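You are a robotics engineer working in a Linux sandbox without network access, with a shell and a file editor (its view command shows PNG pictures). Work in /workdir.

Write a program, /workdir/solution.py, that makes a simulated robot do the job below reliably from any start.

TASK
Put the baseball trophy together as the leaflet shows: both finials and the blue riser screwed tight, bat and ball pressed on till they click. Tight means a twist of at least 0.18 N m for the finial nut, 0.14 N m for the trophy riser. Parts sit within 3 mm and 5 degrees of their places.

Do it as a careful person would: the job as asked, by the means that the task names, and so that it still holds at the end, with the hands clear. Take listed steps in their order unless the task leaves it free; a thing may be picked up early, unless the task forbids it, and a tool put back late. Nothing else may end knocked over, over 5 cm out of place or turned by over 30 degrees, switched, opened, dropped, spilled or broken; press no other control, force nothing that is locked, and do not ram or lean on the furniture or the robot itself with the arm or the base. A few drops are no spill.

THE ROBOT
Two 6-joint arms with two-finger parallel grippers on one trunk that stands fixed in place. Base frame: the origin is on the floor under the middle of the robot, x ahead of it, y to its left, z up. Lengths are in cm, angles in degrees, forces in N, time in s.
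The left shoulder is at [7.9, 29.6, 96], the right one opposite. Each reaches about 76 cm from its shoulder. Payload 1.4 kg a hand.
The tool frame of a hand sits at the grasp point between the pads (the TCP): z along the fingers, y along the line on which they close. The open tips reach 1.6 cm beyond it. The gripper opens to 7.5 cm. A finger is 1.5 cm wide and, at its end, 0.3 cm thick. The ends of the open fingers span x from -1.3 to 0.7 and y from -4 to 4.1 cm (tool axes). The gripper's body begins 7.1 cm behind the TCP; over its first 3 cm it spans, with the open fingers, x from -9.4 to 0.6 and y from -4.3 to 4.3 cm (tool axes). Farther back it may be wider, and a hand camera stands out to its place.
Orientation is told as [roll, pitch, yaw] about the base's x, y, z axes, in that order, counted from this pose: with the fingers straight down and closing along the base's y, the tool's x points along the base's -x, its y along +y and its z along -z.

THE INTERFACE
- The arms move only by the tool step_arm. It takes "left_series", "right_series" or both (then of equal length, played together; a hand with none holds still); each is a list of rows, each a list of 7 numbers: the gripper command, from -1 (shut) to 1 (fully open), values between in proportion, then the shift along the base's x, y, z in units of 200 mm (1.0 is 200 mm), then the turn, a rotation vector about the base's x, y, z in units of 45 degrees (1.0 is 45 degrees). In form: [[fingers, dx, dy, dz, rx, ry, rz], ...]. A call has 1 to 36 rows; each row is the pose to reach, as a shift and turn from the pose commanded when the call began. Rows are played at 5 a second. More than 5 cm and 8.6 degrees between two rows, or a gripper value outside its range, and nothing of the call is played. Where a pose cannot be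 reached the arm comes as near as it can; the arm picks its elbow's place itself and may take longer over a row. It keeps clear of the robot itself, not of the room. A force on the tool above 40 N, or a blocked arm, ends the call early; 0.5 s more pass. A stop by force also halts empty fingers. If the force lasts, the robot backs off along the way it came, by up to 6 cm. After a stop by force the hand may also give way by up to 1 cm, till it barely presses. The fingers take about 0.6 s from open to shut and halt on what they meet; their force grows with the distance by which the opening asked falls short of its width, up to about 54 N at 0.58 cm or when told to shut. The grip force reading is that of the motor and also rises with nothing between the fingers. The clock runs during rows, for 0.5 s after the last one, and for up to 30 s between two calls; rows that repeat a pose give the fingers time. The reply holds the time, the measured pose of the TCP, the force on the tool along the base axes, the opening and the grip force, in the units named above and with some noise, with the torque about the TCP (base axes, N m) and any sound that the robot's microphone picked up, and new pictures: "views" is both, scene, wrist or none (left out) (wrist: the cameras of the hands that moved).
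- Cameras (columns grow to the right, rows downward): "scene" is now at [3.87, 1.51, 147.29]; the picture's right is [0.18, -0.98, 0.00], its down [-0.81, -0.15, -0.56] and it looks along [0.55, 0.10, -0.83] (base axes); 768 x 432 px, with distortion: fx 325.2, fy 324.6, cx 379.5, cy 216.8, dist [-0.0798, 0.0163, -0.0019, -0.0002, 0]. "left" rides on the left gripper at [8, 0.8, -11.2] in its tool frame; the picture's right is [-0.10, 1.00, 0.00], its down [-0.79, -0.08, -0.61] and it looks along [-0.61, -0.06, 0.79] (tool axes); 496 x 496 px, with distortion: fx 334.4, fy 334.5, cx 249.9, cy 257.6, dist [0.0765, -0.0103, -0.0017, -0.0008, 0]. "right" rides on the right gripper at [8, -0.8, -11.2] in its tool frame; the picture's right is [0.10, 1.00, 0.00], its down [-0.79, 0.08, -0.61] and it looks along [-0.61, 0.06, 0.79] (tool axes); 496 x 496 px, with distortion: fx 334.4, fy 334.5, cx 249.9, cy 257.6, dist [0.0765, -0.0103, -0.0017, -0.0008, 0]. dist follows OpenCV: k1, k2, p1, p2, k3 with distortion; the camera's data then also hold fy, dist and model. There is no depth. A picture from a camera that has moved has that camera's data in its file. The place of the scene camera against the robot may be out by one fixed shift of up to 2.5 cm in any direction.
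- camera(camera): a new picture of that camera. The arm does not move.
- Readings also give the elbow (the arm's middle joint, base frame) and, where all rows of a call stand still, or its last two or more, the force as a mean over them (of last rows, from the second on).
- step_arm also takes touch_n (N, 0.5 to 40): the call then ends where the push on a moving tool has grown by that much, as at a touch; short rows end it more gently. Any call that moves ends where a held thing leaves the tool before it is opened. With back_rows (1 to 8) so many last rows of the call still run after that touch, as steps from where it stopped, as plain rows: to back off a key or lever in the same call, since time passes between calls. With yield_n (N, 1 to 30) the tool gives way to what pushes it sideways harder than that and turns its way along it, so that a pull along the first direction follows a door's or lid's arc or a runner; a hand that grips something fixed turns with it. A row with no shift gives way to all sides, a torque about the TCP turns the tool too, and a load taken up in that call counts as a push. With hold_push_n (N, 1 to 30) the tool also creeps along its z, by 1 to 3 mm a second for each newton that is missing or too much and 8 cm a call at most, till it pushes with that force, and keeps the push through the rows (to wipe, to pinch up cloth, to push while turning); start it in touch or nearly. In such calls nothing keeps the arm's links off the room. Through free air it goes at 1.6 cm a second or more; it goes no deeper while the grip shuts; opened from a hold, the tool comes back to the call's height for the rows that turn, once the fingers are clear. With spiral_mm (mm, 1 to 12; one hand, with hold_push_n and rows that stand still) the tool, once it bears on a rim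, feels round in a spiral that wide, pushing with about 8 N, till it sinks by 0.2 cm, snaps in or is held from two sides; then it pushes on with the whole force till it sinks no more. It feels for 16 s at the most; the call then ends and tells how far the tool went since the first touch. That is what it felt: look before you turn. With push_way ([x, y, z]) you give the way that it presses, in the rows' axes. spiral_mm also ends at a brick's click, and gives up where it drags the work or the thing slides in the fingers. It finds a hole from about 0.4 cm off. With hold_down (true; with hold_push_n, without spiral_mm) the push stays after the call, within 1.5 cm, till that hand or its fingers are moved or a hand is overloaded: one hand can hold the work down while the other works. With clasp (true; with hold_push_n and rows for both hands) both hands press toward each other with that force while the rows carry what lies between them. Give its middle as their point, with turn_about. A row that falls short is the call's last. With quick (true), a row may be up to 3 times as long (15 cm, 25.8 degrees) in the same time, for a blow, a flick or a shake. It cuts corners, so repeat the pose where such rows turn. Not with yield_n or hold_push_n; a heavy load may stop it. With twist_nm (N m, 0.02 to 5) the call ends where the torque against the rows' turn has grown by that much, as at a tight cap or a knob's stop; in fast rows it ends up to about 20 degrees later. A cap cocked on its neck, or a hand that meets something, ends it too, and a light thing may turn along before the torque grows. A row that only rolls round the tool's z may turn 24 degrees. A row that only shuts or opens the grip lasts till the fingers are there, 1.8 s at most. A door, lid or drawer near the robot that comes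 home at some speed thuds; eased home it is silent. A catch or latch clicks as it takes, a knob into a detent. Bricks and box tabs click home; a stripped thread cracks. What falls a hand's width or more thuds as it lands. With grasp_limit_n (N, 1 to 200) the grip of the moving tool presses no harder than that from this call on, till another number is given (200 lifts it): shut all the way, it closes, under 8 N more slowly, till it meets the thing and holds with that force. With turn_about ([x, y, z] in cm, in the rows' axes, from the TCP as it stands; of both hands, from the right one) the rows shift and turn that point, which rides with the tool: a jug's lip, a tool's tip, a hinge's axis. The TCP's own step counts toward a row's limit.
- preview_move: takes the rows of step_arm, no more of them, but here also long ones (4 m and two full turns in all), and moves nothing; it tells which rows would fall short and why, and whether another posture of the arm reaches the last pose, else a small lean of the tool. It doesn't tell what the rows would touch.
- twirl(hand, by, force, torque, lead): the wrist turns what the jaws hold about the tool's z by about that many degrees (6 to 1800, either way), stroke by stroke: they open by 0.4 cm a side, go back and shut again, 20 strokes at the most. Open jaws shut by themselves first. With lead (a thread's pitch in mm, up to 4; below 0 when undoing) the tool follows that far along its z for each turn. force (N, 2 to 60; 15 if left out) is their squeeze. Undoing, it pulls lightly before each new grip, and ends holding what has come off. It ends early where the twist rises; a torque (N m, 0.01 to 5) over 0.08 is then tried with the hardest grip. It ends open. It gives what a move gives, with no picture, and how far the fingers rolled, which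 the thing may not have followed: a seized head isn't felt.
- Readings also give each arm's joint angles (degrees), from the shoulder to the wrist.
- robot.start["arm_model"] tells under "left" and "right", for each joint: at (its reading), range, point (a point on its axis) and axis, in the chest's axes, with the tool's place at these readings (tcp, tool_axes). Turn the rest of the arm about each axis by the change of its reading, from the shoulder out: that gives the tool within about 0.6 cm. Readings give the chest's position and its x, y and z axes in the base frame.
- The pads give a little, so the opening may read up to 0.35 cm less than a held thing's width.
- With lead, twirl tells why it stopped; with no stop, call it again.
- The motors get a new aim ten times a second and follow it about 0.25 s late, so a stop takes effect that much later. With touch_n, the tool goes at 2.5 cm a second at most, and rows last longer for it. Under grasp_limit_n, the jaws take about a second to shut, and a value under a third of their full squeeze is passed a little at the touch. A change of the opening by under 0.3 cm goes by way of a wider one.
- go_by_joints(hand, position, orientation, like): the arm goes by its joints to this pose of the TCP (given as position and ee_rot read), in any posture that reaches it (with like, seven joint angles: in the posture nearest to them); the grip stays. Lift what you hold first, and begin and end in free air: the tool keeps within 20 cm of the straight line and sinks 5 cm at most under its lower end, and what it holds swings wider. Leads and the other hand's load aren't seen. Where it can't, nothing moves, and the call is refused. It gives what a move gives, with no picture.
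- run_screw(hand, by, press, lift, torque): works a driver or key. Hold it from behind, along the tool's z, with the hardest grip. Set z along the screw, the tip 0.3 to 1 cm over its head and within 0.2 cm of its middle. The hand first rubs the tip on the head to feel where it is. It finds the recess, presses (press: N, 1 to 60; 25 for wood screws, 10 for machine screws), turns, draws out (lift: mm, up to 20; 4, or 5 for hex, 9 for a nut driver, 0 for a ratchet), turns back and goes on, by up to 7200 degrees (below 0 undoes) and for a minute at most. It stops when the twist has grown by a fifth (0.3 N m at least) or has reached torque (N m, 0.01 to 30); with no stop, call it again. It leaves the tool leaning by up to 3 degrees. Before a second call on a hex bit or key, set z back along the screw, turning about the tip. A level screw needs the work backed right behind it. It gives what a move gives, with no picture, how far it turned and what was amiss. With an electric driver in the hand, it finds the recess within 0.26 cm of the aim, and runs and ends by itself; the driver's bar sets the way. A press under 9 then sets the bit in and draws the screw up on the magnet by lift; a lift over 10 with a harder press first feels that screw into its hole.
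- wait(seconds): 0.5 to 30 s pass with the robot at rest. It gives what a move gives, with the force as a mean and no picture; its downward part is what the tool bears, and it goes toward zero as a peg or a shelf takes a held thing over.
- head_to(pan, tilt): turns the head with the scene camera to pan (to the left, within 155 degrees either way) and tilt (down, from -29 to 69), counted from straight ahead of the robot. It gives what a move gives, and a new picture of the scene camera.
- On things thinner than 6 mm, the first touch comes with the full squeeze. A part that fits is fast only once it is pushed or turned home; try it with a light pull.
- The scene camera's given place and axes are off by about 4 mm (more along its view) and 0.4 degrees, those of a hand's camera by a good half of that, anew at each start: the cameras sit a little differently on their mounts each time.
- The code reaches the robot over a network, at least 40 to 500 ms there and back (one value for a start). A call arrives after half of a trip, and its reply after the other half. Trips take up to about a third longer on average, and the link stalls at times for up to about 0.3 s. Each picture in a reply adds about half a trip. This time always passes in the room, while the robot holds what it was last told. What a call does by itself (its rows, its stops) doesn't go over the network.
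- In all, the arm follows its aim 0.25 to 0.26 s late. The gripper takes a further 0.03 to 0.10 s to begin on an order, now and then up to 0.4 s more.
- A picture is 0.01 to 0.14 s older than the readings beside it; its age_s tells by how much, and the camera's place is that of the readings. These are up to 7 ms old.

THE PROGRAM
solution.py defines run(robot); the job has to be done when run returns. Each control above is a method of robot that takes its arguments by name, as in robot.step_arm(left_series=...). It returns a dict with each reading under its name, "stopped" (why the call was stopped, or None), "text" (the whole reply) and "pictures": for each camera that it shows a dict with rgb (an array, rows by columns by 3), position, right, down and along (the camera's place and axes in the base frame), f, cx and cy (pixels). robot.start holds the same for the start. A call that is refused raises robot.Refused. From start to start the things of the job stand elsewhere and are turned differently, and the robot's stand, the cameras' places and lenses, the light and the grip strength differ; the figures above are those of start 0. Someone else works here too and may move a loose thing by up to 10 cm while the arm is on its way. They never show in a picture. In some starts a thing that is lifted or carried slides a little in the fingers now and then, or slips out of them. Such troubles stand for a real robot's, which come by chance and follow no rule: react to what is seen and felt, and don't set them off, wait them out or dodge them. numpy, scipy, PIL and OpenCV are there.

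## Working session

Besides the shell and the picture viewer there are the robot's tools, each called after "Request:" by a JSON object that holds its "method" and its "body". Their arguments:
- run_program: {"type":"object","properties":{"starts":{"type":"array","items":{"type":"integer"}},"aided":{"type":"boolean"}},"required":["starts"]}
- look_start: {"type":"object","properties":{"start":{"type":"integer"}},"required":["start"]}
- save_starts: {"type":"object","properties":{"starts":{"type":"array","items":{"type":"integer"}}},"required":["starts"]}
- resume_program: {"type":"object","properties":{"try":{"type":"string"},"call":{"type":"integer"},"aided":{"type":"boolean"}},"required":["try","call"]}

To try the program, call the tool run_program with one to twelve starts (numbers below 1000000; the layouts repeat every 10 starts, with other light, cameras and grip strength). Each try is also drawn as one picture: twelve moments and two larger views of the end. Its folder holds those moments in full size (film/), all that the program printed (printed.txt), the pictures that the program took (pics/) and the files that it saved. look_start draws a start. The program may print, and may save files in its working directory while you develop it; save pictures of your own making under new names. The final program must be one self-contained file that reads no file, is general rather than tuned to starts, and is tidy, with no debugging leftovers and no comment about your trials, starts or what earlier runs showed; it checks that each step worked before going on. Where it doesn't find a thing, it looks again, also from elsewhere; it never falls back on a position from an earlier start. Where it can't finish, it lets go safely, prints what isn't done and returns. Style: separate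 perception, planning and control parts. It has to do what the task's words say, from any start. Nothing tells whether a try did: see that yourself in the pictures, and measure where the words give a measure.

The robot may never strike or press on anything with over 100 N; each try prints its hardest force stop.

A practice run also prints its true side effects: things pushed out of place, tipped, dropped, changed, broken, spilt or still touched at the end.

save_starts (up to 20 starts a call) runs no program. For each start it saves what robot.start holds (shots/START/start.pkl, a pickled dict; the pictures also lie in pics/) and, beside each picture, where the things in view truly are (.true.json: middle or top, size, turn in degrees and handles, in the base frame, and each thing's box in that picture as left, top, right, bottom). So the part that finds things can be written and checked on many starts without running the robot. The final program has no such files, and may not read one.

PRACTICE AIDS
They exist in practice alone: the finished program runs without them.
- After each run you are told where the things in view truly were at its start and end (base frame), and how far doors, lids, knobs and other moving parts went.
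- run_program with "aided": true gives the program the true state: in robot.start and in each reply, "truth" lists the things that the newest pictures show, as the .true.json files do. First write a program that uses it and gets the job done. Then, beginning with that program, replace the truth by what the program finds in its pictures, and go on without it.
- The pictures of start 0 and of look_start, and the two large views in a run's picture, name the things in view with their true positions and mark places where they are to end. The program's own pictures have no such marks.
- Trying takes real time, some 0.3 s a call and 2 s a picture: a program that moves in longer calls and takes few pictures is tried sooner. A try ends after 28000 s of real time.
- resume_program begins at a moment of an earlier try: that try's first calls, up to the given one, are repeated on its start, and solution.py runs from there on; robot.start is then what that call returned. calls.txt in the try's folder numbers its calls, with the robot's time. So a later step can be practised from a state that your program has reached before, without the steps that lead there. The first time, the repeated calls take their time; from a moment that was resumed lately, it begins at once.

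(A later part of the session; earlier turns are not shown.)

Request:
{"method": "run_program", "body": {"starts": [50,51,52,53,54,55,56,57,58,59], "aided": true}}

```text
start 50: the program ran to its end; ended at 1136 s after 490 calls; force stops 0; side effects: none; picture: runs/025_start50/film.png
truly, at the start (base frame, cm): trophy base middle [59.4, 12.3, 81.0], turned -102.0 degrees; trophy column middle [45.0, 34.1, 78.0], turned -166.0 degrees; trophy column middle [51.3, 22.0, 78.0], turned 153.0 degrees; marble slab middle [68.0, 34.7, 75.3], turned -88.0 degrees; little bat middle [46.3, 0.9, 77.6], turned 12.0 degrees; finial nut middle [40.2, -5.2, 75.7], turned -127.0 degrees; finial nut middle [45.5, -15.2, 75.7], turned -163.0 degrees; trophy riser middle [70.1, -11.5, 76.2], turned -113.0 degrees; trophy ball middle [41.6, 7.9, 76.9], turned 23.0 degrees
truly, at the end (base frame, cm): trophy base middle [44.4, 22.8, 81.0], turned -91.0 degrees; trophy column middle [44.5, 28.7, 81.2], turned 179.0 degrees; trophy column middle [44.2, 17.0, 81.2], turned 144.0 degrees; marble slab middle [44.4, 22.9, 86.5], turned -91.0 degrees; little bat middle [44.4, 22.8, 80.8], turned 41.0 degrees; finial nut middle [44.5, 28.6, 88.3], turned -100.0 degrees; finial nut middle [44.3, 17.0, 88.3], turned -154.0 degrees; trophy riser middle [44.4, 22.9, 88.8], turned -62.0 degrees; trophy ball middle [44.4, 22.9, 93.1], turned 68.0 degrees
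truly, parts that move: brown carton right bottom flap turns from 90 (shut) to 0 (open) degrees: -0 at the start, -0 to -0 on the way, -0 at the end; brown carton right wall turns from 90 (shut) to 0 (open) degrees: 2 at the start, 2 to 2 on the way, 2 at the end; brown carton back bottom flap turns from 90 (shut) to 0 (open) degrees: 0 at the start, 0 to 0 on the way, 0 at the end
the bat is on, 0.04 cm from home by the camera
the column is on, 0.00 cm from home by the camera
the column is on, 0.00 cm from home by the camera
the slab is on, 0.00 cm from home by the camera
the finial is on, 0.14 cm from home by the camera
the finial is on, 0.16 cm from home by the camera
there is no place for the riser
the riser is on, 0.00 cm from home by the camera
the ball is on, 0.00 cm from home by the camera
the trophy is put together

start 51: the program ran to its end; ended at 1361 s after 574 calls; force stops 0; side effects: none; picture: runs/025_start51/film.png
truly, at the start (base frame, cm): trophy base middle [39.2, -11.9, 81.0], turned -135.0 degrees; trophy column middle [46.2, 0.4, 78.0], turned 140.0 degrees; trophy column middle [47.2, 18.9, 78.0], turned 130.0 degrees; marble slab middle [60.0, 13.9, 75.3], turned 43.0 degrees; little bat middle [32.4, 4.5, 77.6], turned -156.0 degrees; finial nut middle [49.4, -16.1, 75.7], turned 46.0 degrees; finial nut middle [55.8, -22.5, 75.7], turned -157.0 degrees; trophy riser middle [40.8, 8.8, 76.2], turned -168.0 degrees; trophy ball middle [61.1, -32.6, 76.9], turned 73.0 degrees; brown carton right bottom flap middle [44.7, 63.5, 74.4], turned to -0.0 degrees (shut 90.0, open 0.0); red tape gun middle [56.8, 40.1, 76.9], turned 7.0 degrees; brown carton back bottom flap middle [44.5, 67.0, 75.1], turned to 0.0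 degrees (shut 90.0, open 0.0); brown carton right wall middle [53.7, 62.9, 74.4], turned to 2.0 degrees (shut 90.0, open 0.0); brown carton back wall middle [53.9, 66.5, 75.1], turned to 178.0 degrees (shut 90.0, open 0.0)
truly, at the end (base frame, cm): trophy base middle [41.1, -27.7, 81.0], turned -134.0 degrees; trophy column middle [45.0, -23.4, 81.2], turned 112.0 degrees; trophy column middle [37.0, -31.8, 81.2], turned 39.0 degrees; marble slab middle [41.0, -27.7, 86.5], turned 46.0 degrees; little bat middle [41.1, -27.7, 80.8], turned 115.0 degrees; finial nut middle [45.1, -23.5, 88.3], turned -57.0 degrees; finial nut middle [37.0, -31.9, 88.3], turned 108.0 degrees; trophy riser middle [41.0, -27.7, 88.8], turned -5.0 degrees; trophy ball middle [41.0, -27.7, 93.1], turned 42.0 degrees; brown carton right bottom flap middle [44.7, 63.5, 74.4], turned to -0.0 degrees (shut 90.0, open 0.0); brown carton back bottom flap middle [44.5, 67.0, 75.1], turned to 0.0 degrees (shut 90.0, open 0.0); brown carton right wall middle [53.7, 62.9, 74.4], turned to 2.0 degrees (shut 90.0, open 0.0); brown carton back wall middle [53.9, 66.5, 75.1], turned to 178.0 degrees (shut 90.0, open 0.0)
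truly, parts that move: brown carton right bottom flap turns from 90 (shut) to 0 (open) degrees: -0 at the start, -0 to -0 on the way, -0 at the end; brown carton back bottom flap turns from 90 (shut) to 0 (open) degrees: 0 at the start, 0 to 0 on the way, 0 at the end; brown carton right wall turns from 90 (shut) to 0 (open) degrees: 2 at the start, 2 to 2 on the way, 2 at the end; brown carton back wall turns from 90 (shut) to 0 (open) degrees: 178 at the start, 178 to 178 on the way, 178 at the end; brown carton front bottom flap turns from 90 (shut) to 0 (open) degrees: 0 at the start, 0 to 0 on the way, 0 at the end
the bat is on, 0.02 cm from home by the camera
the column is on, 0.03 cm from home by the camera
the column is on, 0.03 cm from home by the camera
the slab slipped out of the fingers
the slab is on, 0.00 cm from home by the camera
the finial is on, 0.13 cm from home by the camera
the finial is on, 0.05 cm from home by the camera
the riser is on, 0.00 cm from home by the camera
the ball is on, 0.08 cm from home by the camera
the trophy is put together

start 52: the program ran to its end; ended at 1265 s after 562 calls; force stops 0; side effects: none; picture: runs/025_start52/film.png
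truly, at the start (base frame, cm): trophy base middle [46.8, 16.6, 81.0], turned 131.0 degrees; trophy column middle [52.5, -5.7, 78.0], turned 10.0 degrees; trophy column middle [44.6, 38.5, 78.0], turned -49.0 degrees; marble slab middle [61.8, 25.1, 75.3], turned -147.0 degrees; little bat middle [47.6, 32.1, 77.6], turned 96.0 degrees; finial nut middle [63.0, -12.3, 75.7], turned -106.0 degrees; finial nut middle [47.2, 0.1, 75.7], turned -60.0 degrees; trophy riser middle [39.5, -16.0, 76.2], turned -20.0 degrees; trophy ball middle [51.1, -16.3, 76.9], turned -98.0 degrees
truly, at the end (base frame, cm): trophy base middle [41.3, -27.6, 81.0], turned 120.0 degrees; trophy column middle [44.2, -32.6, 81.2], turned -29.0 degrees; trophy column middle [38.4, -22.6, 81.2], turned -121.0 degrees; marble slab middle [41.3, -27.6, 86.5], turned 120.0 degrees; little bat middle [41.3, -27.6, 80.8], turned 63.0 degrees; finial nut middle [38.4, -22.6, 88.3], turned -123.0 degrees; finial nut middle [44.3, -32.6, 88.3], turned -132.0 degrees; trophy riser middle [41.3, -27.6, 88.8], turned -9.0 degrees; trophy ball middle [41.3, -27.6, 93.1], turned -93.0 degrees
truly, parts that move: brown carton right bottom flap turns from 90 (shut) to 0 (open) degrees: -0 at the start, -0 to -0 on the way, -0 at the end; brown carton right wall turns from 90 (shut) to 0 (open) degrees: 2 at the start, 2 to 2 on the way, 2 at the end
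the bat is on, 0.03 cm from home by the camera
the column is on, 0.03 cm from home by the camera
the column is on, 0.02 cm from home by the camera
the slab is on, 0.00 cm from home by the camera
the finial is on, 0.08 cm from home by the camera
the finial is on, 0.10 cm from home by the camera
the riser is on, 0.04 cm from home by the camera
the ball is not where it was seen
the ball is on, 0.09 cm from home by the camera
the trophy is put together

start 53: the program ran to its end; ended at 1317 s after 526 calls; force stops 0; side effects: none; picture: runs/025_start53/film.png
truly, at the start (base frame, cm): trophy base middle [44.9, 1.7, 81.0], turned -133.0 degrees; trophy column middle [33.2, 1.9, 78.0], turned 74.0 degrees; trophy column middle [50.0, 15.5, 78.0], turned 94.0 degrees; marble slab middle [65.5, 25.9, 75.3], turned -133.0 degrees; little bat middle [48.3, -14.5, 77.6], turned -71.0 degrees; finial nut middle [43.8, -11.5, 75.7], turned -23.0 degrees; finial nut middle [50.9, -19.7, 75.7], turned -153.0 degrees; trophy riser middle [34.4, -15.0, 76.2], turned -138.0 degrees; trophy ball middle [58.2, -22.7, 76.9], turned -81.0 degrees; red tape gun middle [56.8, 47.2, 76.9], turned 7.0 degrees; brown carton right bottom flap middle [44.7, 70.5, 74.4], turned to -0.0 degrees (shut 90.0, open 0.0); brown carton back bottom flap middle [44.5, 74.1, 75.1], turned to 0.0 degrees (shut 90.0, open 0.0)
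truly, at the end (base frame, cm): trophy base middle [39.0, -18.2, 81.0], turned -130.0 degrees; trophy column middle [42.6, -13.7, 81.2], turned 34.0 degrees; trophy column middle [35.2, -22.6, 81.2], turned 50.0 degrees; marble slab middle [38.8, -18.2, 86.5], turned 50.0 degrees; little bat middle [39.0, -18.2, 80.8], turned -131.0 degrees; finial nut middle [42.7, -13.7, 88.3], turned -32.0 degrees; finial nut middle [35.3, -22.7, 88.3], turned 134.0 degrees; trophy riser middle [38.8, -18.2, 88.8], turned 167.0 degrees; trophy ball middle [38.8, -18.2, 93.1], turned -106.0 degrees; brown carton right bottom flap middle [44.7, 70.5, 74.4], turned to -0.0 degrees (shut 90.0, open 0.0); brown carton back bottom flap middle [44.5, 74.1, 75.1], turned to 0.0 degrees (shut 90.0, open 0.0); red tape gun middle [56.8, 47.2, 76.9], turned 7.0 degrees
truly, parts that move: brown carton right bottom flap turns from 90 (shut) to 0 (open) degrees: -0 at the start, -0 to -0 on the way, -0 at the end; brown carton back bottom flap turns from 90 (shut) to 0 (open) degrees: 0 at the start, 0 to 0 on the way, 0 at the end; brown carton right wall turns from 90 (shut) to 0 (open) degrees: 2 at the start, 2 to 2 on the way, 2 at the end; brown carton right top flap turns from 90 (shut) to 0 (open) degrees: -0 at the start, -0 to -0 on the way, -0 at the end
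the bat is on, 0.02 cm from home by the camera
the column is on, 0.02 cm from home by the camera
the column is on, 0.08 cm from home by the camera
the slab is on, 0.00 cm from home by the camera
the finial is on, 0.06 cm from home by the camera
the finial is on, 0.06 cm from home by the camera
the riser is on, 0.00 cm from home by the camera
the ball is on, 0.03 cm from home by the camera
the trophy is put together

start 54: the program ran to its end; ended at 1231 s after 522 calls; force stops 0; side effects: none; picture: runs/025_start54/film.png
truly, at the start (base frame, cm): trophy base middle [53.7, -1.7, 81.0], turned -135.0 degrees; trophy column middle [50.0, 13.7, 78.0], turned -172.0 degrees; trophy column middle [57.1, 14.7, 78.0], turned 78.0 degrees; marble slab middle [74.6, 1.8, 75.3], turned -7.0 degrees; little bat middle [42.3, 13.9, 77.6], turned -167.0 degrees; finial nut middle [37.1, 6.1, 75.7], turned 67.0 degrees; finial nut middle [32.2, -0.8, 75.7], turned -121.0 degrees; trophy riser middle [41.3, -32.9, 76.2], turned -83.0 degrees; trophy ball middle [41.2, -24.6, 76.9], turned 138.0 degrees; leaflet middle [70.8, -24.5, 87.3], turned -138.0 degrees
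truly, at the end (base frame, cm): trophy base middle [34.8, -14.4, 81.0], turned -134.0 degrees; trophy column middle [38.8, -10.3, 81.2], turned 158.0 degrees; trophy column middle [30.7, -18.6, 81.2], turned 44.0 degrees; marble slab middle [34.8, -14.5, 86.5], turned -135.0 degrees; little bat middle [34.8, -14.4, 80.8], turned 104.0 degrees; finial nut middle [38.9, -10.3, 88.3], turned -24.0 degrees; finial nut middle [30.8, -18.6, 88.3], turned 145.0 degrees; trophy riser middle [34.8, -14.5, 88.8], turned -83.0 degrees; trophy ball middle [34.8, -14.5, 93.1], turned 79.0 degrees
the bat is on, 0.03 cm from home by the camera
the right hand cannot reach there
the right hand cannot reach there
the column is on, 0.00 cm from home by the camera
the column is on, 0.03 cm from home by the camera
the slab is on, 0.00 cm from home by the camera
the finial is on, 0.07 cm from home by the camera
the finial is on, 0.03 cm from home by the camera
the riser is on, 0.00 cm from home by the camera
the ball is on, 0.07 cm from home by the camera
the trophy is put together

start 55: the program ran to its end; ended at 1249 s after 498 calls; force stops 0; side effects: none; picture: runs/025_start55/film.png
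truly, at the start (base frame, cm): trophy base middle [37.2, -7.6, 81.0], turned -136.0 degrees; trophy column middle [34.2, 4.1, 78.0], turned -110.0 degrees; trophy column middle [50.0, 2.2, 78.0], turned -32.0 degrees; marble slab middle [60.3, 19.1, 75.3], turned 67.0 degrees; little bat middle [44.5, 4.8, 77.6], turned 21.0 degrees; finial nut middle [44.8, -18.3, 75.7], turned 73.0 degrees; finial nut middle [30.3, -22.6, 75.7], turned 17.0 degrees; trophy riser middle [34.0, -37.7, 76.2], turned 45.0 degrees; trophy ball middle [46.2, -28.9, 76.9], turned -175.0 degrees; red tape gun middle [53.3, 43.7, 76.9], turned 7.0 degrees; brown carton right bottom flap middle [41.2, 67.0, 74.4], turned to -0.0 degrees (shut 90.0, open 0.0); brown carton back bottom flap middle [41.0, 70.5, 75.1], turned to 0.0 degrees (shut 90.0, open 0.0); brown carton right wall middle [50.2, 66.5, 74.4], turned to 2.0 degrees (shut 90.0, open 0.0); brown carton back wall middle [50.4, 70.0, 75.1], turned to 178.0 degrees (shut 90.0, open 0.0)
truly, at the end (base frame, cm): trophy base middle [36.1, -14.8, 81.0], turned -137.0 degrees; trophy column middle [40.3, -10.8, 81.2], turned -160.0 degrees; trophy column middle [31.8, -18.7, 81.2], turned -49.0 degrees; marble slab middle [36.0, -14.7, 86.5], turned 43.0 degrees; little bat middle [36.1, -14.8, 80.8], turned 66.0 degrees; finial nut middle [31.8, -18.7, 88.3], turned 5.0 degrees; finial nut middle [40.3, -10.8, 88.3], turned -44.0 degrees; trophy riser middle [36.0, -14.7, 88.8], turned 43.0 degrees; trophy ball middle [36.0, -14.7, 93.1], turned 166.0 degrees; brown carton right bottom flap middle [41.2, 67.0, 74.4], turned to -0.0 degrees (shut 90.0, open 0.0); brown carton back bottom flap middle [41.0, 70.5, 75.1], turned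 to 0.0 degrees (shut 90.0, open 0.0); brown carton right wall middle [50.2, 66.5, 74.4], turned to 2.0 degrees (shut 90.0, open 0.0); red tape gun middle [53.3, 43.7, 76.9], turned 7.0 degrees; brown carton back wall middle [50.4, 70.0, 75.1], turned to 178.0 degrees (shut 90.0, open 0.0)
truly, parts that move: brown carton right bottom flap turns from 90 (shut) to 0 (open) degrees: -0 at the start, -0 to -0 on the way, -0 at the end; brown carton back bottom flap turns from 90 (shut) to 0 (open) degrees: 0 at the start, 0 to 0 on the way, 0 at the end; brown carton right wall turns from 90 (shut) to 0 (open) degrees: 2 at the start, 2 to 2 on the way, 2 at the end; brown carton back wall turns from 90 (shut) to 0 (open) degrees: 178 at the start, 178 to 178 on the way, 178 at the end
the bat is on, 0.02 cm from home by the camera
the column is on, 0.05 cm from home by the camera
the column is on, 0.06 cm from home by the camera
the slab slipped out of the fingers
the slab is on, 0.00 cm from home by the camera
the finial is on, 0.14 cm from home by the camera
the finial is on, 0.00 cm from home by the camera
the riser is on, 0.01 cm from home by the camera
the ball is not where it was seen
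the ball is on, 0.05 cm from home by the camera
the trophy is put together

start 56: the program ran to its end; ended at 1249 s after 499 calls; force stops 0; side effects: none; picture: runs/025_start56/film.png
truly, at the start (base frame, cm): trophy base middle [52.8, 15.0, 81.0], turned -104.0 degrees; trophy column middle [37.6, 7.5, 78.0], turned -30.0 degrees; trophy column middle [44.2, 44.7, 78.0], turned -42.0 degrees; marble slab middle [37.5, 30.7, 75.3], turned 95.0 degrees; little bat middle [42.1, 1.0, 77.6], turned -45.0 degrees; finial nut middle [49.0, -16.0, 75.7], turned 122.0 degrees; finial nut middle [35.0, 13.9, 75.7], turned 81.0 degrees; trophy riser middle [42.6, -7.4, 76.2], turned 150.0 degrees; trophy ball middle [54.9, -19.9, 76.9], turned -46.0 degrees
truly, at the end (base frame, cm): trophy base middle [41.4, 26.4, 81.0], turned -93.0 degrees; trophy column middle [41.1, 20.6, 81.2], turned -4.0 degrees; trophy column middle [41.7, 32.3, 81.2], turned -61.0 degrees; marble slab middle [41.3, 26.5, 86.5], turned 87.0 degrees; little bat middle [41.4, 26.4, 80.8], turned -4.0 degrees; finial nut middle [41.1, 20.6, 88.3], turned 131.0 degrees; finial nut middle [41.7, 32.2, 88.3], turned 135.0 degrees; trophy riser middle [41.3, 26.5, 88.8], turned -169.0 degrees; trophy ball middle [41.3, 26.5, 93.1], turned 34.0 degrees
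truly, parts that move: brown carton right top flap turns from 90 (shut) to 0 (open) degrees: -0 at the start, -0 to -0 on the way, -0 at the end; brown carton right wall turns from 90 (shut) to 0 (open) degrees: 2 at the start, 2 to 2 on the way, 2 at the end; brown carton right bottom flap turns from 90 (shut) to 0 (open) degrees: -0 at the start, -0 to -0 on the way, -0 at the end; brown carton back bottom flap turns from 90 (shut) to 0 (open) degrees: 0 at the start, 0 to 0 on the way, 0 at the end; brown carton back wall turns from 90 (shut) to 0 (open) degrees: 178 at the start, 178 to 178 on the way, 178 at the end; brown carton back top flap turns from 90 (shut) to 0 (open) degrees: 0 at the start, 0 to 0 on the way, 0 at the end
the bat is on, 0.07 cm from home by the camera
the column is on, 0.02 cm from home by the camera
the column is on, 0.00 cm from home by the camera
the slab is not where it was seen
the slab is on, 0.00 cm from home by the camera
the finial is on, 0.08 cm from home by the camera
the finial is on, 0.07 cm from home by the camera
the riser is on, 0.01 cm from home by the camera
the ball is on, 0.07 cm from home by the camera
the trophy is put together

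start 57: the program ran to its end; ended at 1360 s after 514 calls; force stops 0; side effects: none; picture: runs/025_start57/film.png
truly, at the start (base frame, cm): trophy base middle [58.9, 4.4, 81.0], turned -99.0 degrees; trophy column middle [40.4, 24.7, 78.0], turned 17.0 degrees; trophy column middle [49.2, 23.0, 78.0], turned 37.0 degrees; marble slab middle [59.3, 25.7, 75.3], turned 128.0 degrees; little bat middle [40.5, -4.0, 77.6], turned 16.0 degrees; finial nut middle [55.5, -17.8, 75.7], turned 155.0 degrees; finial nut middle [45.6, -7.4, 75.7], turned 118.0 degrees; trophy riser middle [44.8, 8.6, 76.2], turned -177.0 degrees
truly, at the end (base frame, cm): trophy base middle [44.1, 19.8, 81.0], turned -101.0 degrees; trophy column middle [43.0, 14.2, 81.2], turned -8.0 degrees; trophy column middle [45.1, 25.5, 81.2], turned 30.0 degrees; marble slab middle [44.1, 19.8, 86.5], turned 79.0 degrees; little bat middle [44.1, 19.8, 80.8], turned 50.0 degrees; finial nut middle [43.0, 14.1, 88.3], turned 175.0 degrees; finial nut middle [45.2, 25.5, 88.3], turned 134.0 degrees; trophy riser middle [44.1, 19.8, 88.8], turned -158.0 degrees; trophy ball middle [44.1, 19.8, 93.1], turned 103.0 degrees
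truly, parts that move: brown carton right bottom flap turns from 90 (shut) to 0 (open) degrees: -0 at the start, -0 to -0 on the way, -0 at the end; brown carton right wall turns from 90 (shut) to 0 (open) degrees: 2 at the start, 2 to 2 on the way, 2 at the end; brown carton back bottom flap turns from 90 (shut) to 0 (open) degrees: 0 at the start, 0 to 0 on the way, 0 at the end; brown carton right top flap turns from 90 (shut) to 0 (open) degrees: -0 at the start, -0 to -0 on the way, -0 at the end; brown carton back wall turns from 90 (shut) to 0 (open) degrees: 178 at the start, 178 to 178 on the way, 178 at the end; brown carton back top flap turns from 90 (shut) to 0 (open) degrees: 0 at the start, 0 to 0 on the way, 0 at the end
the bat is on, 0.01 cm from home by the camera
the column is on, 0.01 cm from home by the camera
the column is on, 0.00 cm from home by the camera
the slab is on, 0.00 cm from home by the camera
the finial is on, 0.07 cm from home by the camera
the finial is on, 0.10 cm from home by the camera
the riser is on, 0.04 cm from home by the camera
the ball is on, 0.09 cm from home by the camera
the trophy is put together

start 58: the program ran to its end; ended at 1341 s after 523 calls; force stops 0; side effects: none; picture: runs/025_start58/film.png
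truly, at the start (base frame, cm): trophy base middle [55.8, 13.1, 81.0], turned -104.0 degrees; trophy column middle [57.6, 30.5, 78.0], turned 20.0 degrees; trophy column middle [52.7, 35.7, 78.0], turned 6.0 degrees; marble slab middle [71.9, 38.5, 75.3], turned -102.0 degrees; little bat middle [42.7, 16.9, 77.6], turned 98.0 degrees; finial nut middle [59.7, -8.0, 75.7], turned 1.0 degrees; finial nut middle [58.2, -22.6, 75.7], turned 144.0 degrees; trophy riser middle [49.6, -1.5, 76.2], turned 28.0 degrees; trophy ball middle [48.3, -20.7, 76.9], turned 30.0 degrees
truly, at the end (base frame, cm): trophy base middle [44.9, 18.9, 81.0], turned -106.0 degrees; trophy column middle [46.6, 24.5, 81.2], turned -1.0 degrees; trophy column middle [43.2, 13.2, 81.2], turned -27.0 degrees; marble slab middle [44.9, 19.0, 86.5], turned -107.0 degrees; little bat middle [44.9, 18.9, 80.8], turned 106.0 degrees; finial nut middle [46.5, 24.4, 88.3], turned 48.0 degrees; finial nut middle [43.3, 13.3, 88.3], turned 172.0 degrees; trophy riser middle [44.9, 19.0, 88.8], turned 41.0 degrees; trophy ball middle [44.9, 19.0, 93.1], turned 78.0 degrees
truly, parts that move: brown carton right bottom flap turns from 90 (shut) to 0 (open) degrees: -0 at the start, -0 to -0 on the way, -0 at the end; brown carton right wall turns from 90 (shut) to 0 (open) degrees: 2 at the start, 2 to 2 on the way, 2 at the end; brown carton back bottom flap turns from 90 (shut) to 0 (open) degrees: 0 at the start, 0 to 0 on the way, 0 at the end
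the bat is on, 0.04 cm from home by the camera
the column is on, 0.01 cm from home by the camera
the column is on, 0.00 cm from home by the camera
the slab is on, 0.00 cm from home by the camera
the finial is on, 0.00 cm from home by the camera
the finial is on, 0.09 cm from home by the camera
the riser is on, 0.00 cm from home by the camera
the ball is on, 0.05 cm from home by the camera
the trophy is put together

start 59: the program ran to its end; ended at 1470 s after 592 calls; force stops 0; side effects: none; picture: runs/025_start59/film.png
truly, at the start (base frame, cm): trophy base middle [62.2, 9.1, 81.0], turned -101.0 degrees; trophy column middle [43.0, 7.8, 78.0], turned -172.0 degrees; trophy column middle [41.7, 26.2, 78.0], turned 154.0 degrees; marble slab middle [54.5, 24.5, 75.3], turned 63.0 degrees; little bat middle [42.2, 18.1, 77.6], turned -123.0 degrees; finial nut middle [52.1, -6.1, 75.7], turned 35.0 degrees; finial nut middle [43.7, -20.6, 75.7], turned -83.0 degrees; trophy riser middle [55.5, -10.4, 76.2], turned 18.0 degrees; trophy ball middle [50.3, -25.8, 76.9], turned 139.0 degrees
truly, at the end (base frame, cm): trophy base middle [44.3, 24.2, 81.0], turned -85.0 degrees; trophy column middle [44.8, 18.4, 81.2], turned -152.0 degrees; trophy column middle [43.8, 30.0, 81.2], turned 167.0 degrees; marble slab middle [44.4, 24.1, 86.5], turned 95.0 degrees; little bat middle [44.3, 24.2, 80.8], turned -105.0 degrees; finial nut middle [43.8, 30.0, 88.3], turned 54.0 degrees; finial nut middle [44.8, 18.5, 88.3], turned -63.0 degrees; trophy riser middle [44.4, 24.1, 88.8], turned 62.0 degrees; trophy ball middle [44.4, 24.1, 93.1], turned -162.0 degrees
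truly, parts that move: brown carton right wall turns from 90 (shut) to 0 (open) degrees: 2 at the start, 2 to 2 on the way, 2 at the end; brown carton right bottom flap turns from 90 (shut) to 0 (open) degrees: -0 at the start, -0 to -0 on the way, -0 at the end; brown carton back wall turns from 90 (shut) to 0 (open) degrees: 178 at the start, 178 to 178 on the way, 178 at the end; brown carton back top flap turns from 90 (shut) to 0 (open) degrees: 0 at the start, 0 to 0 on the way, 0 at the end; brown carton back bottom flap turns from 90 (shut) to 0 (open) degrees: 0 at the start, 0 to 0 on the way, 0 at the end; brown carton right top flap turns from 90 (shut) to 0 (open) degrees: -0 at the start, -0 to -0 on the way, -0 at the end
the slab is not where it was seen
the bat is on, 0.04 cm from home by the camera
the column is on, 0.02 cm from home by the camera
the column is on, 0.00 cm from home by the camera
the slab is on, 0.00 cm from home by the camera
the finial is on, 0.04 cm from home by the camera
the finial is on, 0.07 cm from home by the camera
the riser is on, 0.00 cm from home by the camera
the ball is on, 0.07 cm from home by the camera
the trophy is put together
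```

```bash
cd /workdir && ls && wc -l src/*.py && ls runs | tail -15
```

```text
old
pics
runs
shots
solution.py
src
start0
tools
view
   388 src/a_geometry.py
   301 src/b_perception.py
   567 src/c_survey.py
   374 src/d_planning.py
   156 src/e_control.py
   367 src/f_hand.py
   195 src/g_job.py
  2348 total
024_start45
024_start46
024_start47
024_start48
024_start49
025_start50
025_start51
025_start52
025_start53
025_start54
025_start55
025_start56
025_start57
025_start58
025_start59
```

```bash
cd /workdir && cat src/a_geometry.py
```

```text
"""Puts the baseball trophy together with two soft arms and three cameras.

Parts of this file: geometry, perception, planning, control, and the job itself.
Lengths are in cm, angles in degrees, forces in N; poses are 4 x 4 matrices.
"""
import contextlib
import itertools
import re
from collections import namedtuple

import cv2
import numpy as np
from scipy import ndimage
from scipy.linalg import block_diag
from scipy.optimize import linear_sum_assignment
from scipy.spatial import ConvexHull, cKDTree
from scipy.spatial.transform import Rotation

# ======================================================================================
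# Geometry: poses, the arms' kinematics, the shapes of the parts and of the hands
# ======================================================================================

UP = np.array([0.0, 0.0, 1.0])
FINGERS_DOWN = np.diag([-1.0, 1.0, -1.0])
SIDES = {"left": 1, "right": -1}


def unit(v):
    v = np.asarray(v, float)
    return v / np.maximum(np.linalg.norm(v, axis=-1, keepdims=True), 1e-9)


def turn(vector):
    """The rotation matrix of a rotation vector in degrees."""
    return Rotation.from_rotvec(np.asarray(vector, float), degrees=True).as_matrix()


def turn_of(matrix):
    return Rotation.from_matrix(matrix[:3, :3]).as_rotvec(degrees=True)


def turn_between(a, b):
    """The shortest rotation that takes direction a to direction b."""
    axis = np.cross(unit(a), unit(b))
    return turn(unit(axis) * angle_between(a, b))


def angle_between(a, b):
    return float(np.degrees(np.arccos(np.clip(unit(a) @ unit(b), -1, 1))))


def pose(position=(0, 0, 0), rotation=None):
    result = np.eye(4)
    result[:3, 3] = position
    if rotation is not None:
        result[:3, :3] = rotation
    return result


def inverse(p):
    return pose(-p[:3, :3].T @ p[:3, 3], p[:3, :3].T)


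def apply(p, points):
    return np.asarray(points, float) @ p[:3, :3].T + p[:3, 3]


def shifted(p, shift):
    return pose(p[:3, 3] + shift, p[:3, :3])


def nudged(p, step):
    """The pose shifted by step[:3] and turned about its own origin by step[3:]."""
    return pose(p[:3, 3] + step[:3], turn(step[3:]) @ p[:3, :3])


def difference(a, b):
    """The step that nudges pose b into pose a."""
    return np.r_[a[:3, 3] - b[:3, 3], turn_of(a[:3, :3] @ b[:3, :3].T)]


def flat_pose(position, yaw):
    return pose(position, turn(UP * yaw))


def heading(v):
    return float(np.degrees(np.arctan2(v[1], v[0])))


def direction(yaw):
    return np.array([np.cos(np.radians(yaw)), np.sin(np.radians(yaw)), 0.0])


def wrapped(angle, period=360.0):
    return (angle + period / 2) % period - period / 2


def hand_rotation(yaw, lean):
    """Fingers down, leaning forward by lean, with the camera looking toward yaw."""
    return turn(UP * yaw) @ turn([0, -lean, 0]) @ FINGERS_DOWN


class Kinematics:
    """One arm: yaw, shoulder, elbow, wrist pitch, wrist yaw, roll."""

    UPPER, FORE, FORE_RISE, WRIST, HAND, HAND_OFFSET, SHOULDER = 26.4, 24.5, 6.0, 7.4, 16.63, 4.4, 2.0
    LOW = np.array([-148.0, -88, 2, -88, 2, -118])
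    HIGH = np.array([173.0, 118, 175, 88, 178, 118])
    STRETCHED = 14.0

    def __init__(self, side):
        self.sign = SIDES[side]
        self.root = np.array([6.0, 30.0 * self.sign, 96.0])

    def links(self, q):
        """Elbow, wrist pitch point, wrist yaw point and the tool's pose."""
        yaw, shoulder, elbow, pitch, side, roll = np.radians(q)
        out = np.array([np.cos(yaw), -self.sign * np.sin(yaw), 0])
        across = np.array([-out[1], out[0], 0])

        def along(angle):
            return out * np.sin(angle) + UP * np.cos(angle)

        fore, hand = shoulder + elbow, shoulder + elbow + pitch
        at_elbow = self.root + self.SHOULDER * out + self.UPPER * along(shoulder)
        at_pitch = at_elbow + self.FORE * along(fore) + self.FORE_RISE * along(fore - np.pi / 2)
        at_yaw = at_pitch + self.WRIST * along(hand)
        z = along(hand) * np.sin(side) - across * self.sign * np.cos(side)
        x0 = along(hand + np.pi / 2)
        x = x0 * np.cos(roll) - self.sign * np.cross(z, x0) * np.sin(roll)
        tool = pose(at_yaw + self.HAND * z + self.HAND_OFFSET * x, np.array([x, np.cross(z, x), z]).T)
        return at_elbow, at_pitch, at_yaw, tool

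    def forward(self, q):
        return self.links(q)[3]

    def joints(self, tool):
        """Joint angles for a pose of the tool, or None where it is too far."""
        x, z = tool[:3, 0], tool[:3, 2]
        at_yaw = tool[:3, 3] - self.HAND * z - self.HAND_OFFSET * x - self.root
        yaw = np.arctan2(at_yaw[1], at_yaw[0])
        out = np.array([np.cos(yaw), np.sin(yaw), 0])
        across = np.array([-out[1], out[0], 0])
        hand = np.arctan2(z @ out, z[2]) % (2 * np.pi)
        reach = at_yaw @ out - self.SHOULDER - self.WRIST * np.sin(hand)
        rise = at_yaw[2] - self.WRIST * np.cos(hand)
        fore = np.hypot(self.FORE, self.FORE_RISE)
        cosine = (reach ** 2 + rise ** 2 - self.UPPER ** 2 - fore ** 2) / (2 * self.UPPER * fore)
        if abs(cosine) > 1:
            return None
        bend = np.arccos(cosine)
        shoulder = np.arctan2(reach, rise) - np.arctan2(fore * np.sin(bend), self.UPPER + fore * cosine)
        elbow = bend + np.arctan2(self.FORE_RISE, self.FORE)
        x0 = out * np.cos(hand) - UP * np.sin(hand)
        roll = np.arctan2(x0 @ np.cross(x, z), x0 @ x)
        side = np.pi / 2 + self.sign * np.arcsin(np.clip(z @ across, -1, 1))
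        return np.degrees([-self.sign * yaw, shoulder, elbow, hand - shoulder - elbow, side, -self.sign * roll])

    def margin(self, tool, offsets=0.0, bend=0.0):
        """Degrees left to the nearest end of a joint, with the elbow kept bent; below zero the pose can't be reached."""
        q = self.joints(tool)
        if q is None:
            return -90.0
        q = q - offsets
        return float(min((q - self.LOW).min(), (self.HIGH - q).min(), (q[2] - self.STRETCHED - bend) / 2.5))

    def jacobian(self, q):
        """cm and degrees of the tool for a degree of each joint."""
        here = self.forward(q)
        return np.array([difference(self.forward(q + step), here) for step in np.eye(6) * 0.01]).T * 100

    def bearing(self, point):
        return heading(np.asarray(point) - self.root)

    def distance(self, points):
        return np.linalg.norm((np.asarray(points) - self.root)[..., :2], axis=-1)


KINEMATICS = {side: Kinematics(side) for side in SIDES}


def edge_set(points, tangents, outward, material, outline, weight):
    """Samples on edges. outline tells that what lies outward is background."""
    n = len(points)
    return dict(point=points, tangent=np.broadcast_to(tangents, (n, 3)), outward=np.broadcast_to(outward, (n, 3)),
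                material=np.full(n, material), outline=np.broadcast_to(outline, n), weight=np.full(n, float(weight)))


def joined(sets):
    return {key: np.concatenate([s[key] for s in sets]) for key in sets[0]}


def chosen(samples, keep):
    return {key: value[keep] for key, value in samples.items()}


GOLD, RED, BLUE, WHITE, DARK, STEEL, HOLE = range(7)


class Lathe:
    """A turned solid. Its profile lists (radius, height, material of the band above)."""

    def __init__(self, profile, at=(0, 0), faceted=False, trust=1.0, creases=()):
        self.r, self.z = (np.array([p[i] for p in profile], float) for i in (0, 1))
        self.material = [p[2] for p in profile]
        self.at = np.array([at[0], at[1], 0.0])
        self.faceted, self.trust, self.creases = faceted, trust, creases
        self.normals = unit(np.c_[np.diff(self.z), -np.diff(self.r)])

    def edges(self, eye, spacing):
        eye = eye - self.at
        rho, azimuth = max(np.hypot(eye[0], eye[1]), 1e-6), np.arctan2(eye[1], eye[0])
        sets = []
        for i, (nr, nz) in enumerate(self.normals):
            if abs(nr) < 0.2:
                continue
            cosine = (nr * self.r[i] + nz * (self.z[i] - eye[2])) / (nr * rho)
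            if abs(cosine) >= 1:
                continue
            dr, dz = self.r[i + 1] - self.r[i], self.z[i + 1] - self.z[i]
            count = max(1, int(np.hypot(dr, dz) / spacing))
            share = (np.arange(count)[:, None] + 0.5) / count
            for angle in azimuth + np.arccos(cosine) * np.array([1, -1]):
                out = np.array([np.cos(angle), np.sin(angle), 0])
                points = self.at + (self.r[i] + dr * share) * out + (self.z[i] + dz * share) * UP
                sets.append(edge_set(points, dr * out + dz * UP, nr * out + nz * UP, self.material[i], True,
                                     self.trust * (0.3 if self.faceted and i == 1 else 1)))
        for i in range(1, len(self.normals)):
            (r0, z0), (r1, z1) = below, above = self.normals[i - 1], self.normals[i]
            count = max(8, int(2 * np.pi * self.r[i] / spacing))
            angles = azimuth + (np.arange(count) + 0.5) * 2 * np.pi / count
            out = np.c_[np.cos(angles), np.sin(angles), np.zeros(count)]
            radial, rise = out @ eye - self.r[i], eye[2] - self.z[i]
            faces_below, faces_above = r0 * radial + z0 * rise > 0, r1 * radial + z1 * rise > 0
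            convex = r0 * z1 - z0 * r1 > 0
            outline = (faces_below != faces_above) & convex
            crease = faces_below & faces_above & (self.material[i - 1] != self.material[i] or i in self.creases)
            keep = outline | crease
            if keep.any():
                out, mean = out[keep], below + above
                material = self.material[i] if faces_above[keep].mean() > 0.5 else self.material[i - 1]
                sets.append(edge_set(self.at + self.r[i] * out + self.z[i] * UP, np.cross(UP, out),
                                     mean[0] * out + mean[1] * UP, material, outline[keep],
                                     self.trust * (0.3 if self.faceted and i <= 2 else 1)))
        return sets

    def hides(self, eye, points):
        ray, eye = points - eye, eye - self.at
        flat = np.maximum((ray[:, :2] ** 2).sum(1), 1e-9)
        nearest = -(ray[:, :2] @ eye[:2]) / flat
        gap = self.r.max() ** 2 - ((eye[:2] + nearest[:, None] * ray[:, :2]) ** 2).sum(1)
        half = np.sqrt(np.maximum(gap, 0) / flat)
        rise = np.where(abs(ray[:, 2]) < 1e-9, 1e-9, ray[:, 2])
        ends = np.sort([(self.z[0] - eye[2]) / rise, (self.z[-1] - eye[2]) / rise], axis=0)
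        first = np.maximum(np.maximum(nearest - half, ends[0]), 0)
        last = np.minimum(np.minimum(nearest + half, ends[1]), 1)
        share = first[:, None] + (last - first)[:, None] * (np.arange(14) + 0.5) / 14
        inside = eye + share[..., None] * ray[:, None]
        radius = np.interp(inside[..., 2], self.z + np.arange(len(self.z)) * 1e-6, self.r)
        deep = np.hypot(inside[..., 0], inside[..., 1]) < radius - 0.03
        return (gap > 0) & (last - first > 0.004) & deep.any(1)

    def pieces(self):
        """Convex pieces as point sets, with their materials."""
        angles = np.arange(16) * np.pi / 8
        ring = np.c_[np.cos(angles), np.sin(angles), np.zeros(16)]
        return [(np.vstack([self.at + self.r[k] * ring + self.z[k] * UP for k in (i, i + 1)]), self.material[i])
                for i in range(len(self.normals)) if self.z[i + 1] > self.z[i]]

    def clearance(self, points):
        """The distance to the solid, with whatever lies under an overhang counted as part of it."""
        local = points - self.at
        beside = np.maximum(np.hypot(local[:, :1], local[:, 1:2]) - self.r, 0)
        beyond = np.maximum(np.maximum(local[:, 2:] - self.z, self.z[0] - local[:, 2:]), 0)
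        return np.hypot(beside, beyond).min(1)


class Block:
    """A box that begins foot above its frame's origin, with round holes in its top."""

    def __init__(self, size, material, foot=0.0, holes=(), rounding=0.0):
        self.half = np.array(size, float) / 2
        self.middle = UP * (foot + self.half[2])
        self.material, self.holes, self.rounding = material, holes, rounding

    def edges(self, eye, spacing):
        sets, axes, local, core = [], np.eye(3), eye - self.middle, self.half - self.rounding
        for along, a, b in ((0, 1, 2), (1, 0, 2), (2, 0, 1)):
            count = max(2, int(2 * self.half[along] / spacing))
            run = ((np.arange(count)[:, None] + 0.5) / count * 2 - 1) * (core[along] - 0.1) * axes[along]
            for sa, sb in itertools.product((1, -1), repeat=2):
                facing = int(sa * local[a] > self.half[a]) + int(sb * local[b] > self.half[b])
                if facing:
                    corner = sa * core[a] * axes[a] + sb * core[b] * axes[b]
                    out = unit(sa * axes[a] + sb * axes[b])
                    if facing == 1:
                        side = unit(np.cross(axes[along], local - corner))
                        out = side * np.sign(side @ out)
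                    sets.append(edge_set(self.middle + corner + run + self.rounding * out, axes[along], out,
                                         self.material, facing == 1, 0.35 if facing == 2 or (b, sb) == (2, -1) else 1))
        angles = np.arange(12) * np.pi / 6
        out = np.c_[np.cos(angles), np.sin(angles), np.zeros(12)]
        for x, radius in self.holes if local[2] > self.half[2] else ():
            sets.append(edge_set(self.middle + [x, 0, self.half[2]] + radius * out, np.cross(UP, out), out, HOLE, False, 1.0))
        return sets

    def hides(self, eye, points):
        ray = points - eye
        ray = np.where(abs(ray) < 1e-9, 1e-9, ray)
        core = self.half - 0.03 - 0.3 * self.rounding
        ends = np.sort([(self.middle + s * core - eye) / ray for s in (1, -1)], axis=0)
        return np.maximum(ends[0].max(1), 0) < np.minimum(ends[1].min(1), 1)

    def pieces(self):
        return [(self.middle + self.half * np.array(list(itertools.product((1, -1), repeat=3))), self.material)]

    def clearance(self, points):
        return np.linalg.norm(np.maximum(abs(points - self.middle) - self.half, 0), axis=1)


def turned(material, *profile, **options):
    """A Lathe of one material, shut at both ends."""
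    points = [(0, profile[0][1]), *profile, (0, profile[-1][1])]
    return Lathe([(r, z, material) for r, z in points], **options)


def peg(foot, height):
    return turned(STEEL, (0.28, foot), (0.28, foot + height - 0.1), (0.18, foot + height), trust=0.5)


BASE_HEIGHT, ROD_X, ROD_TOP, PEG_HEIGHT = 3.2, 5.8, 13.9, 0.8
COLUMN_HEIGHT, SLAB_HEIGHT, STUD_HEIGHT, RISER_HEIGHT = 8.0, 1.4, 1.2, 3.56
BALL_RADIUS, BALL_MIDDLE = 2.46, 3.33

SHAPES = {
    "base": [Block((18, 8.5, BASE_HEIGHT - 0.2), DARK, foot=0.2, rounding=0.15), peg(BASE_HEIGHT, PEG_HEIGHT),
             *[turned(STEEL, (0.26, BASE_HEIGHT), (0.26, ROD_TOP - 1.5), (0.29, ROD_TOP - 1.45), (0.29, ROD_TOP - 0.15),
                      (0.17, ROD_TOP), at=(x, 0)) for x in (ROD_X, -ROD_X)]],
    "bat": [turned(GOLD, (1.38, 0), (1.4, 1.03), (0.47, 1.27), (0.57, 1.47), (0.31, 1.75), (0.32, 3.2), (0.67, 5.23),
                   (0.7, 6.9), (0.4, 7.22), creases=(2, 9))],
    "column": [Lathe([(0, 0, GOLD), (1.7, 0, GOLD), (1.7, 0.55, GOLD), (1.58, 0.55, RED), (1.58, 7.45, GOLD),
                      (1.7, 7.45, GOLD), (1.7, COLUMN_HEIGHT, GOLD), (0.365, COLUMN_HEIGHT, HOLE),
                      (0, COLUMN_HEIGHT, HOLE)])],
    "slab": [Block((16, 5.2, SLAB_HEIGHT), WHITE, holes=((ROD_X, 0.4), (-ROD_X, 0.4)), rounding=0.02),
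             peg(SLAB_HEIGHT, STUD_HEIGHT)],
    "finial": [turned(GOLD, (1.25, 0), (1.285, 1.61), (0.615, 1.72), (0.88, 2.405), (0.63, 2.94), (0.14, 3.46),
                      faceted=True, creases=(2,))],
    "riser": [turned(BLUE, (1.75, 0), (1.77, 1.49), (1.03, 2.06), (1.0, 2.88), (1.49, 3.48), (1.49, RISER_HEIGHT),
                     faceted=True, creases=(2, 6)),
              peg(RISER_HEIGHT, PEG_HEIGHT)],
    "ball": [turned(GOLD, (1.39, 0), *[(BALL_RADIUS * np.cos(a), BALL_MIDDLE + BALL_RADIUS * np.sin(a))
                                       for a in np.radians(np.linspace(-55.5, 82, 18))])],
}
PIECES = {kind: [piece for solid in solids for piece in solid.pieces()] for kind, solids in SHAPES.items()}
CORNERS = {kind: np.unique(np.vstack([points for points, _ in pieces]), axis=0) for kind, pieces in PIECES.items()}

FINGER = np.array([[0.5, 0, 1.6], [-1.1, 0, 1.7], [-2.5, 0, 0], [-5.8, 0, -4.3], [-5.8, 0, -7.1], [0.7, 0, -7.1],
                   [0.5, 0.3, 1.6], [-1.1, 0.3, 1.7], [0.7, 0.95, -1.0], [0.7, 2.5, -5.4], [0.7, 2.5, -7.1],
                   [-5.8, 2.5, -5.4], [-5.8, 2.5, -7.1]])
PALM = np.array(list(itertools.product((0.7, -9.4), (-4.4, 4.4), (-6.3, -10.5))))
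CAMERA = np.array([[x, y, z] for x, z in ((9.7, -9.8), (6.3, -12.5), (11.1, -11.7), (7.7, -14.3)) for y in (-3, 3)])
CAMERA_STALK = np.array(list(itertools.product((0.7, 7.0), (-1.0, 1.0), (-9.5, -13.0))))
WRIST = np.array(list(itertools.product((-0.3, -8.5), (-4.0, 4.0), (-10.5, -26.0))))


def finger_corners(opening):
    return [(FINGER + [0, opening / 2, 0]) * [1, s, 1] for s in (1, -1)]


def skin(corners, spacing):
    """Points that cover the surface of a convex piece."""
    points = []
    for triangle in corners[ConvexHull(corners).simplices]:
        n = 1 + int(np.linalg.norm(triangle - np.roll(triangle, 1, 0), axis=1).max() / spacing)
        points.append(np.array([(i, j, n - i - j) for i in range(n + 1) for j in range(n + 1 - i)]) / n @ triangle)
    points = np.vstack([corners, *points])
    thinned = np.unique(np.round(points / spacing), axis=0, return_index=True)[1]
    return points[np.union1d(thinned, np.unique(np.round(corners / 0.7), axis=0, return_index=True)[1])]


FINGER_SKIN = skin(FINGER, 1.1)
PART_SKIN = {kind: skin(corners, 1.5) for kind, corners in CORNERS.items()}
WRIST_SKIN = np.vstack([skin(PALM, 1.8), skin(CAMERA, 1.8), skin(CAMERA_STALK, 1.8), skin(WRIST, 3.0)])


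def hand_points(opening):
    finger = FINGER_SKIN + [0, opening / 2, 0]
    return np.vstack([finger, finger * [1, -1, 1], WRIST_SKIN])
```

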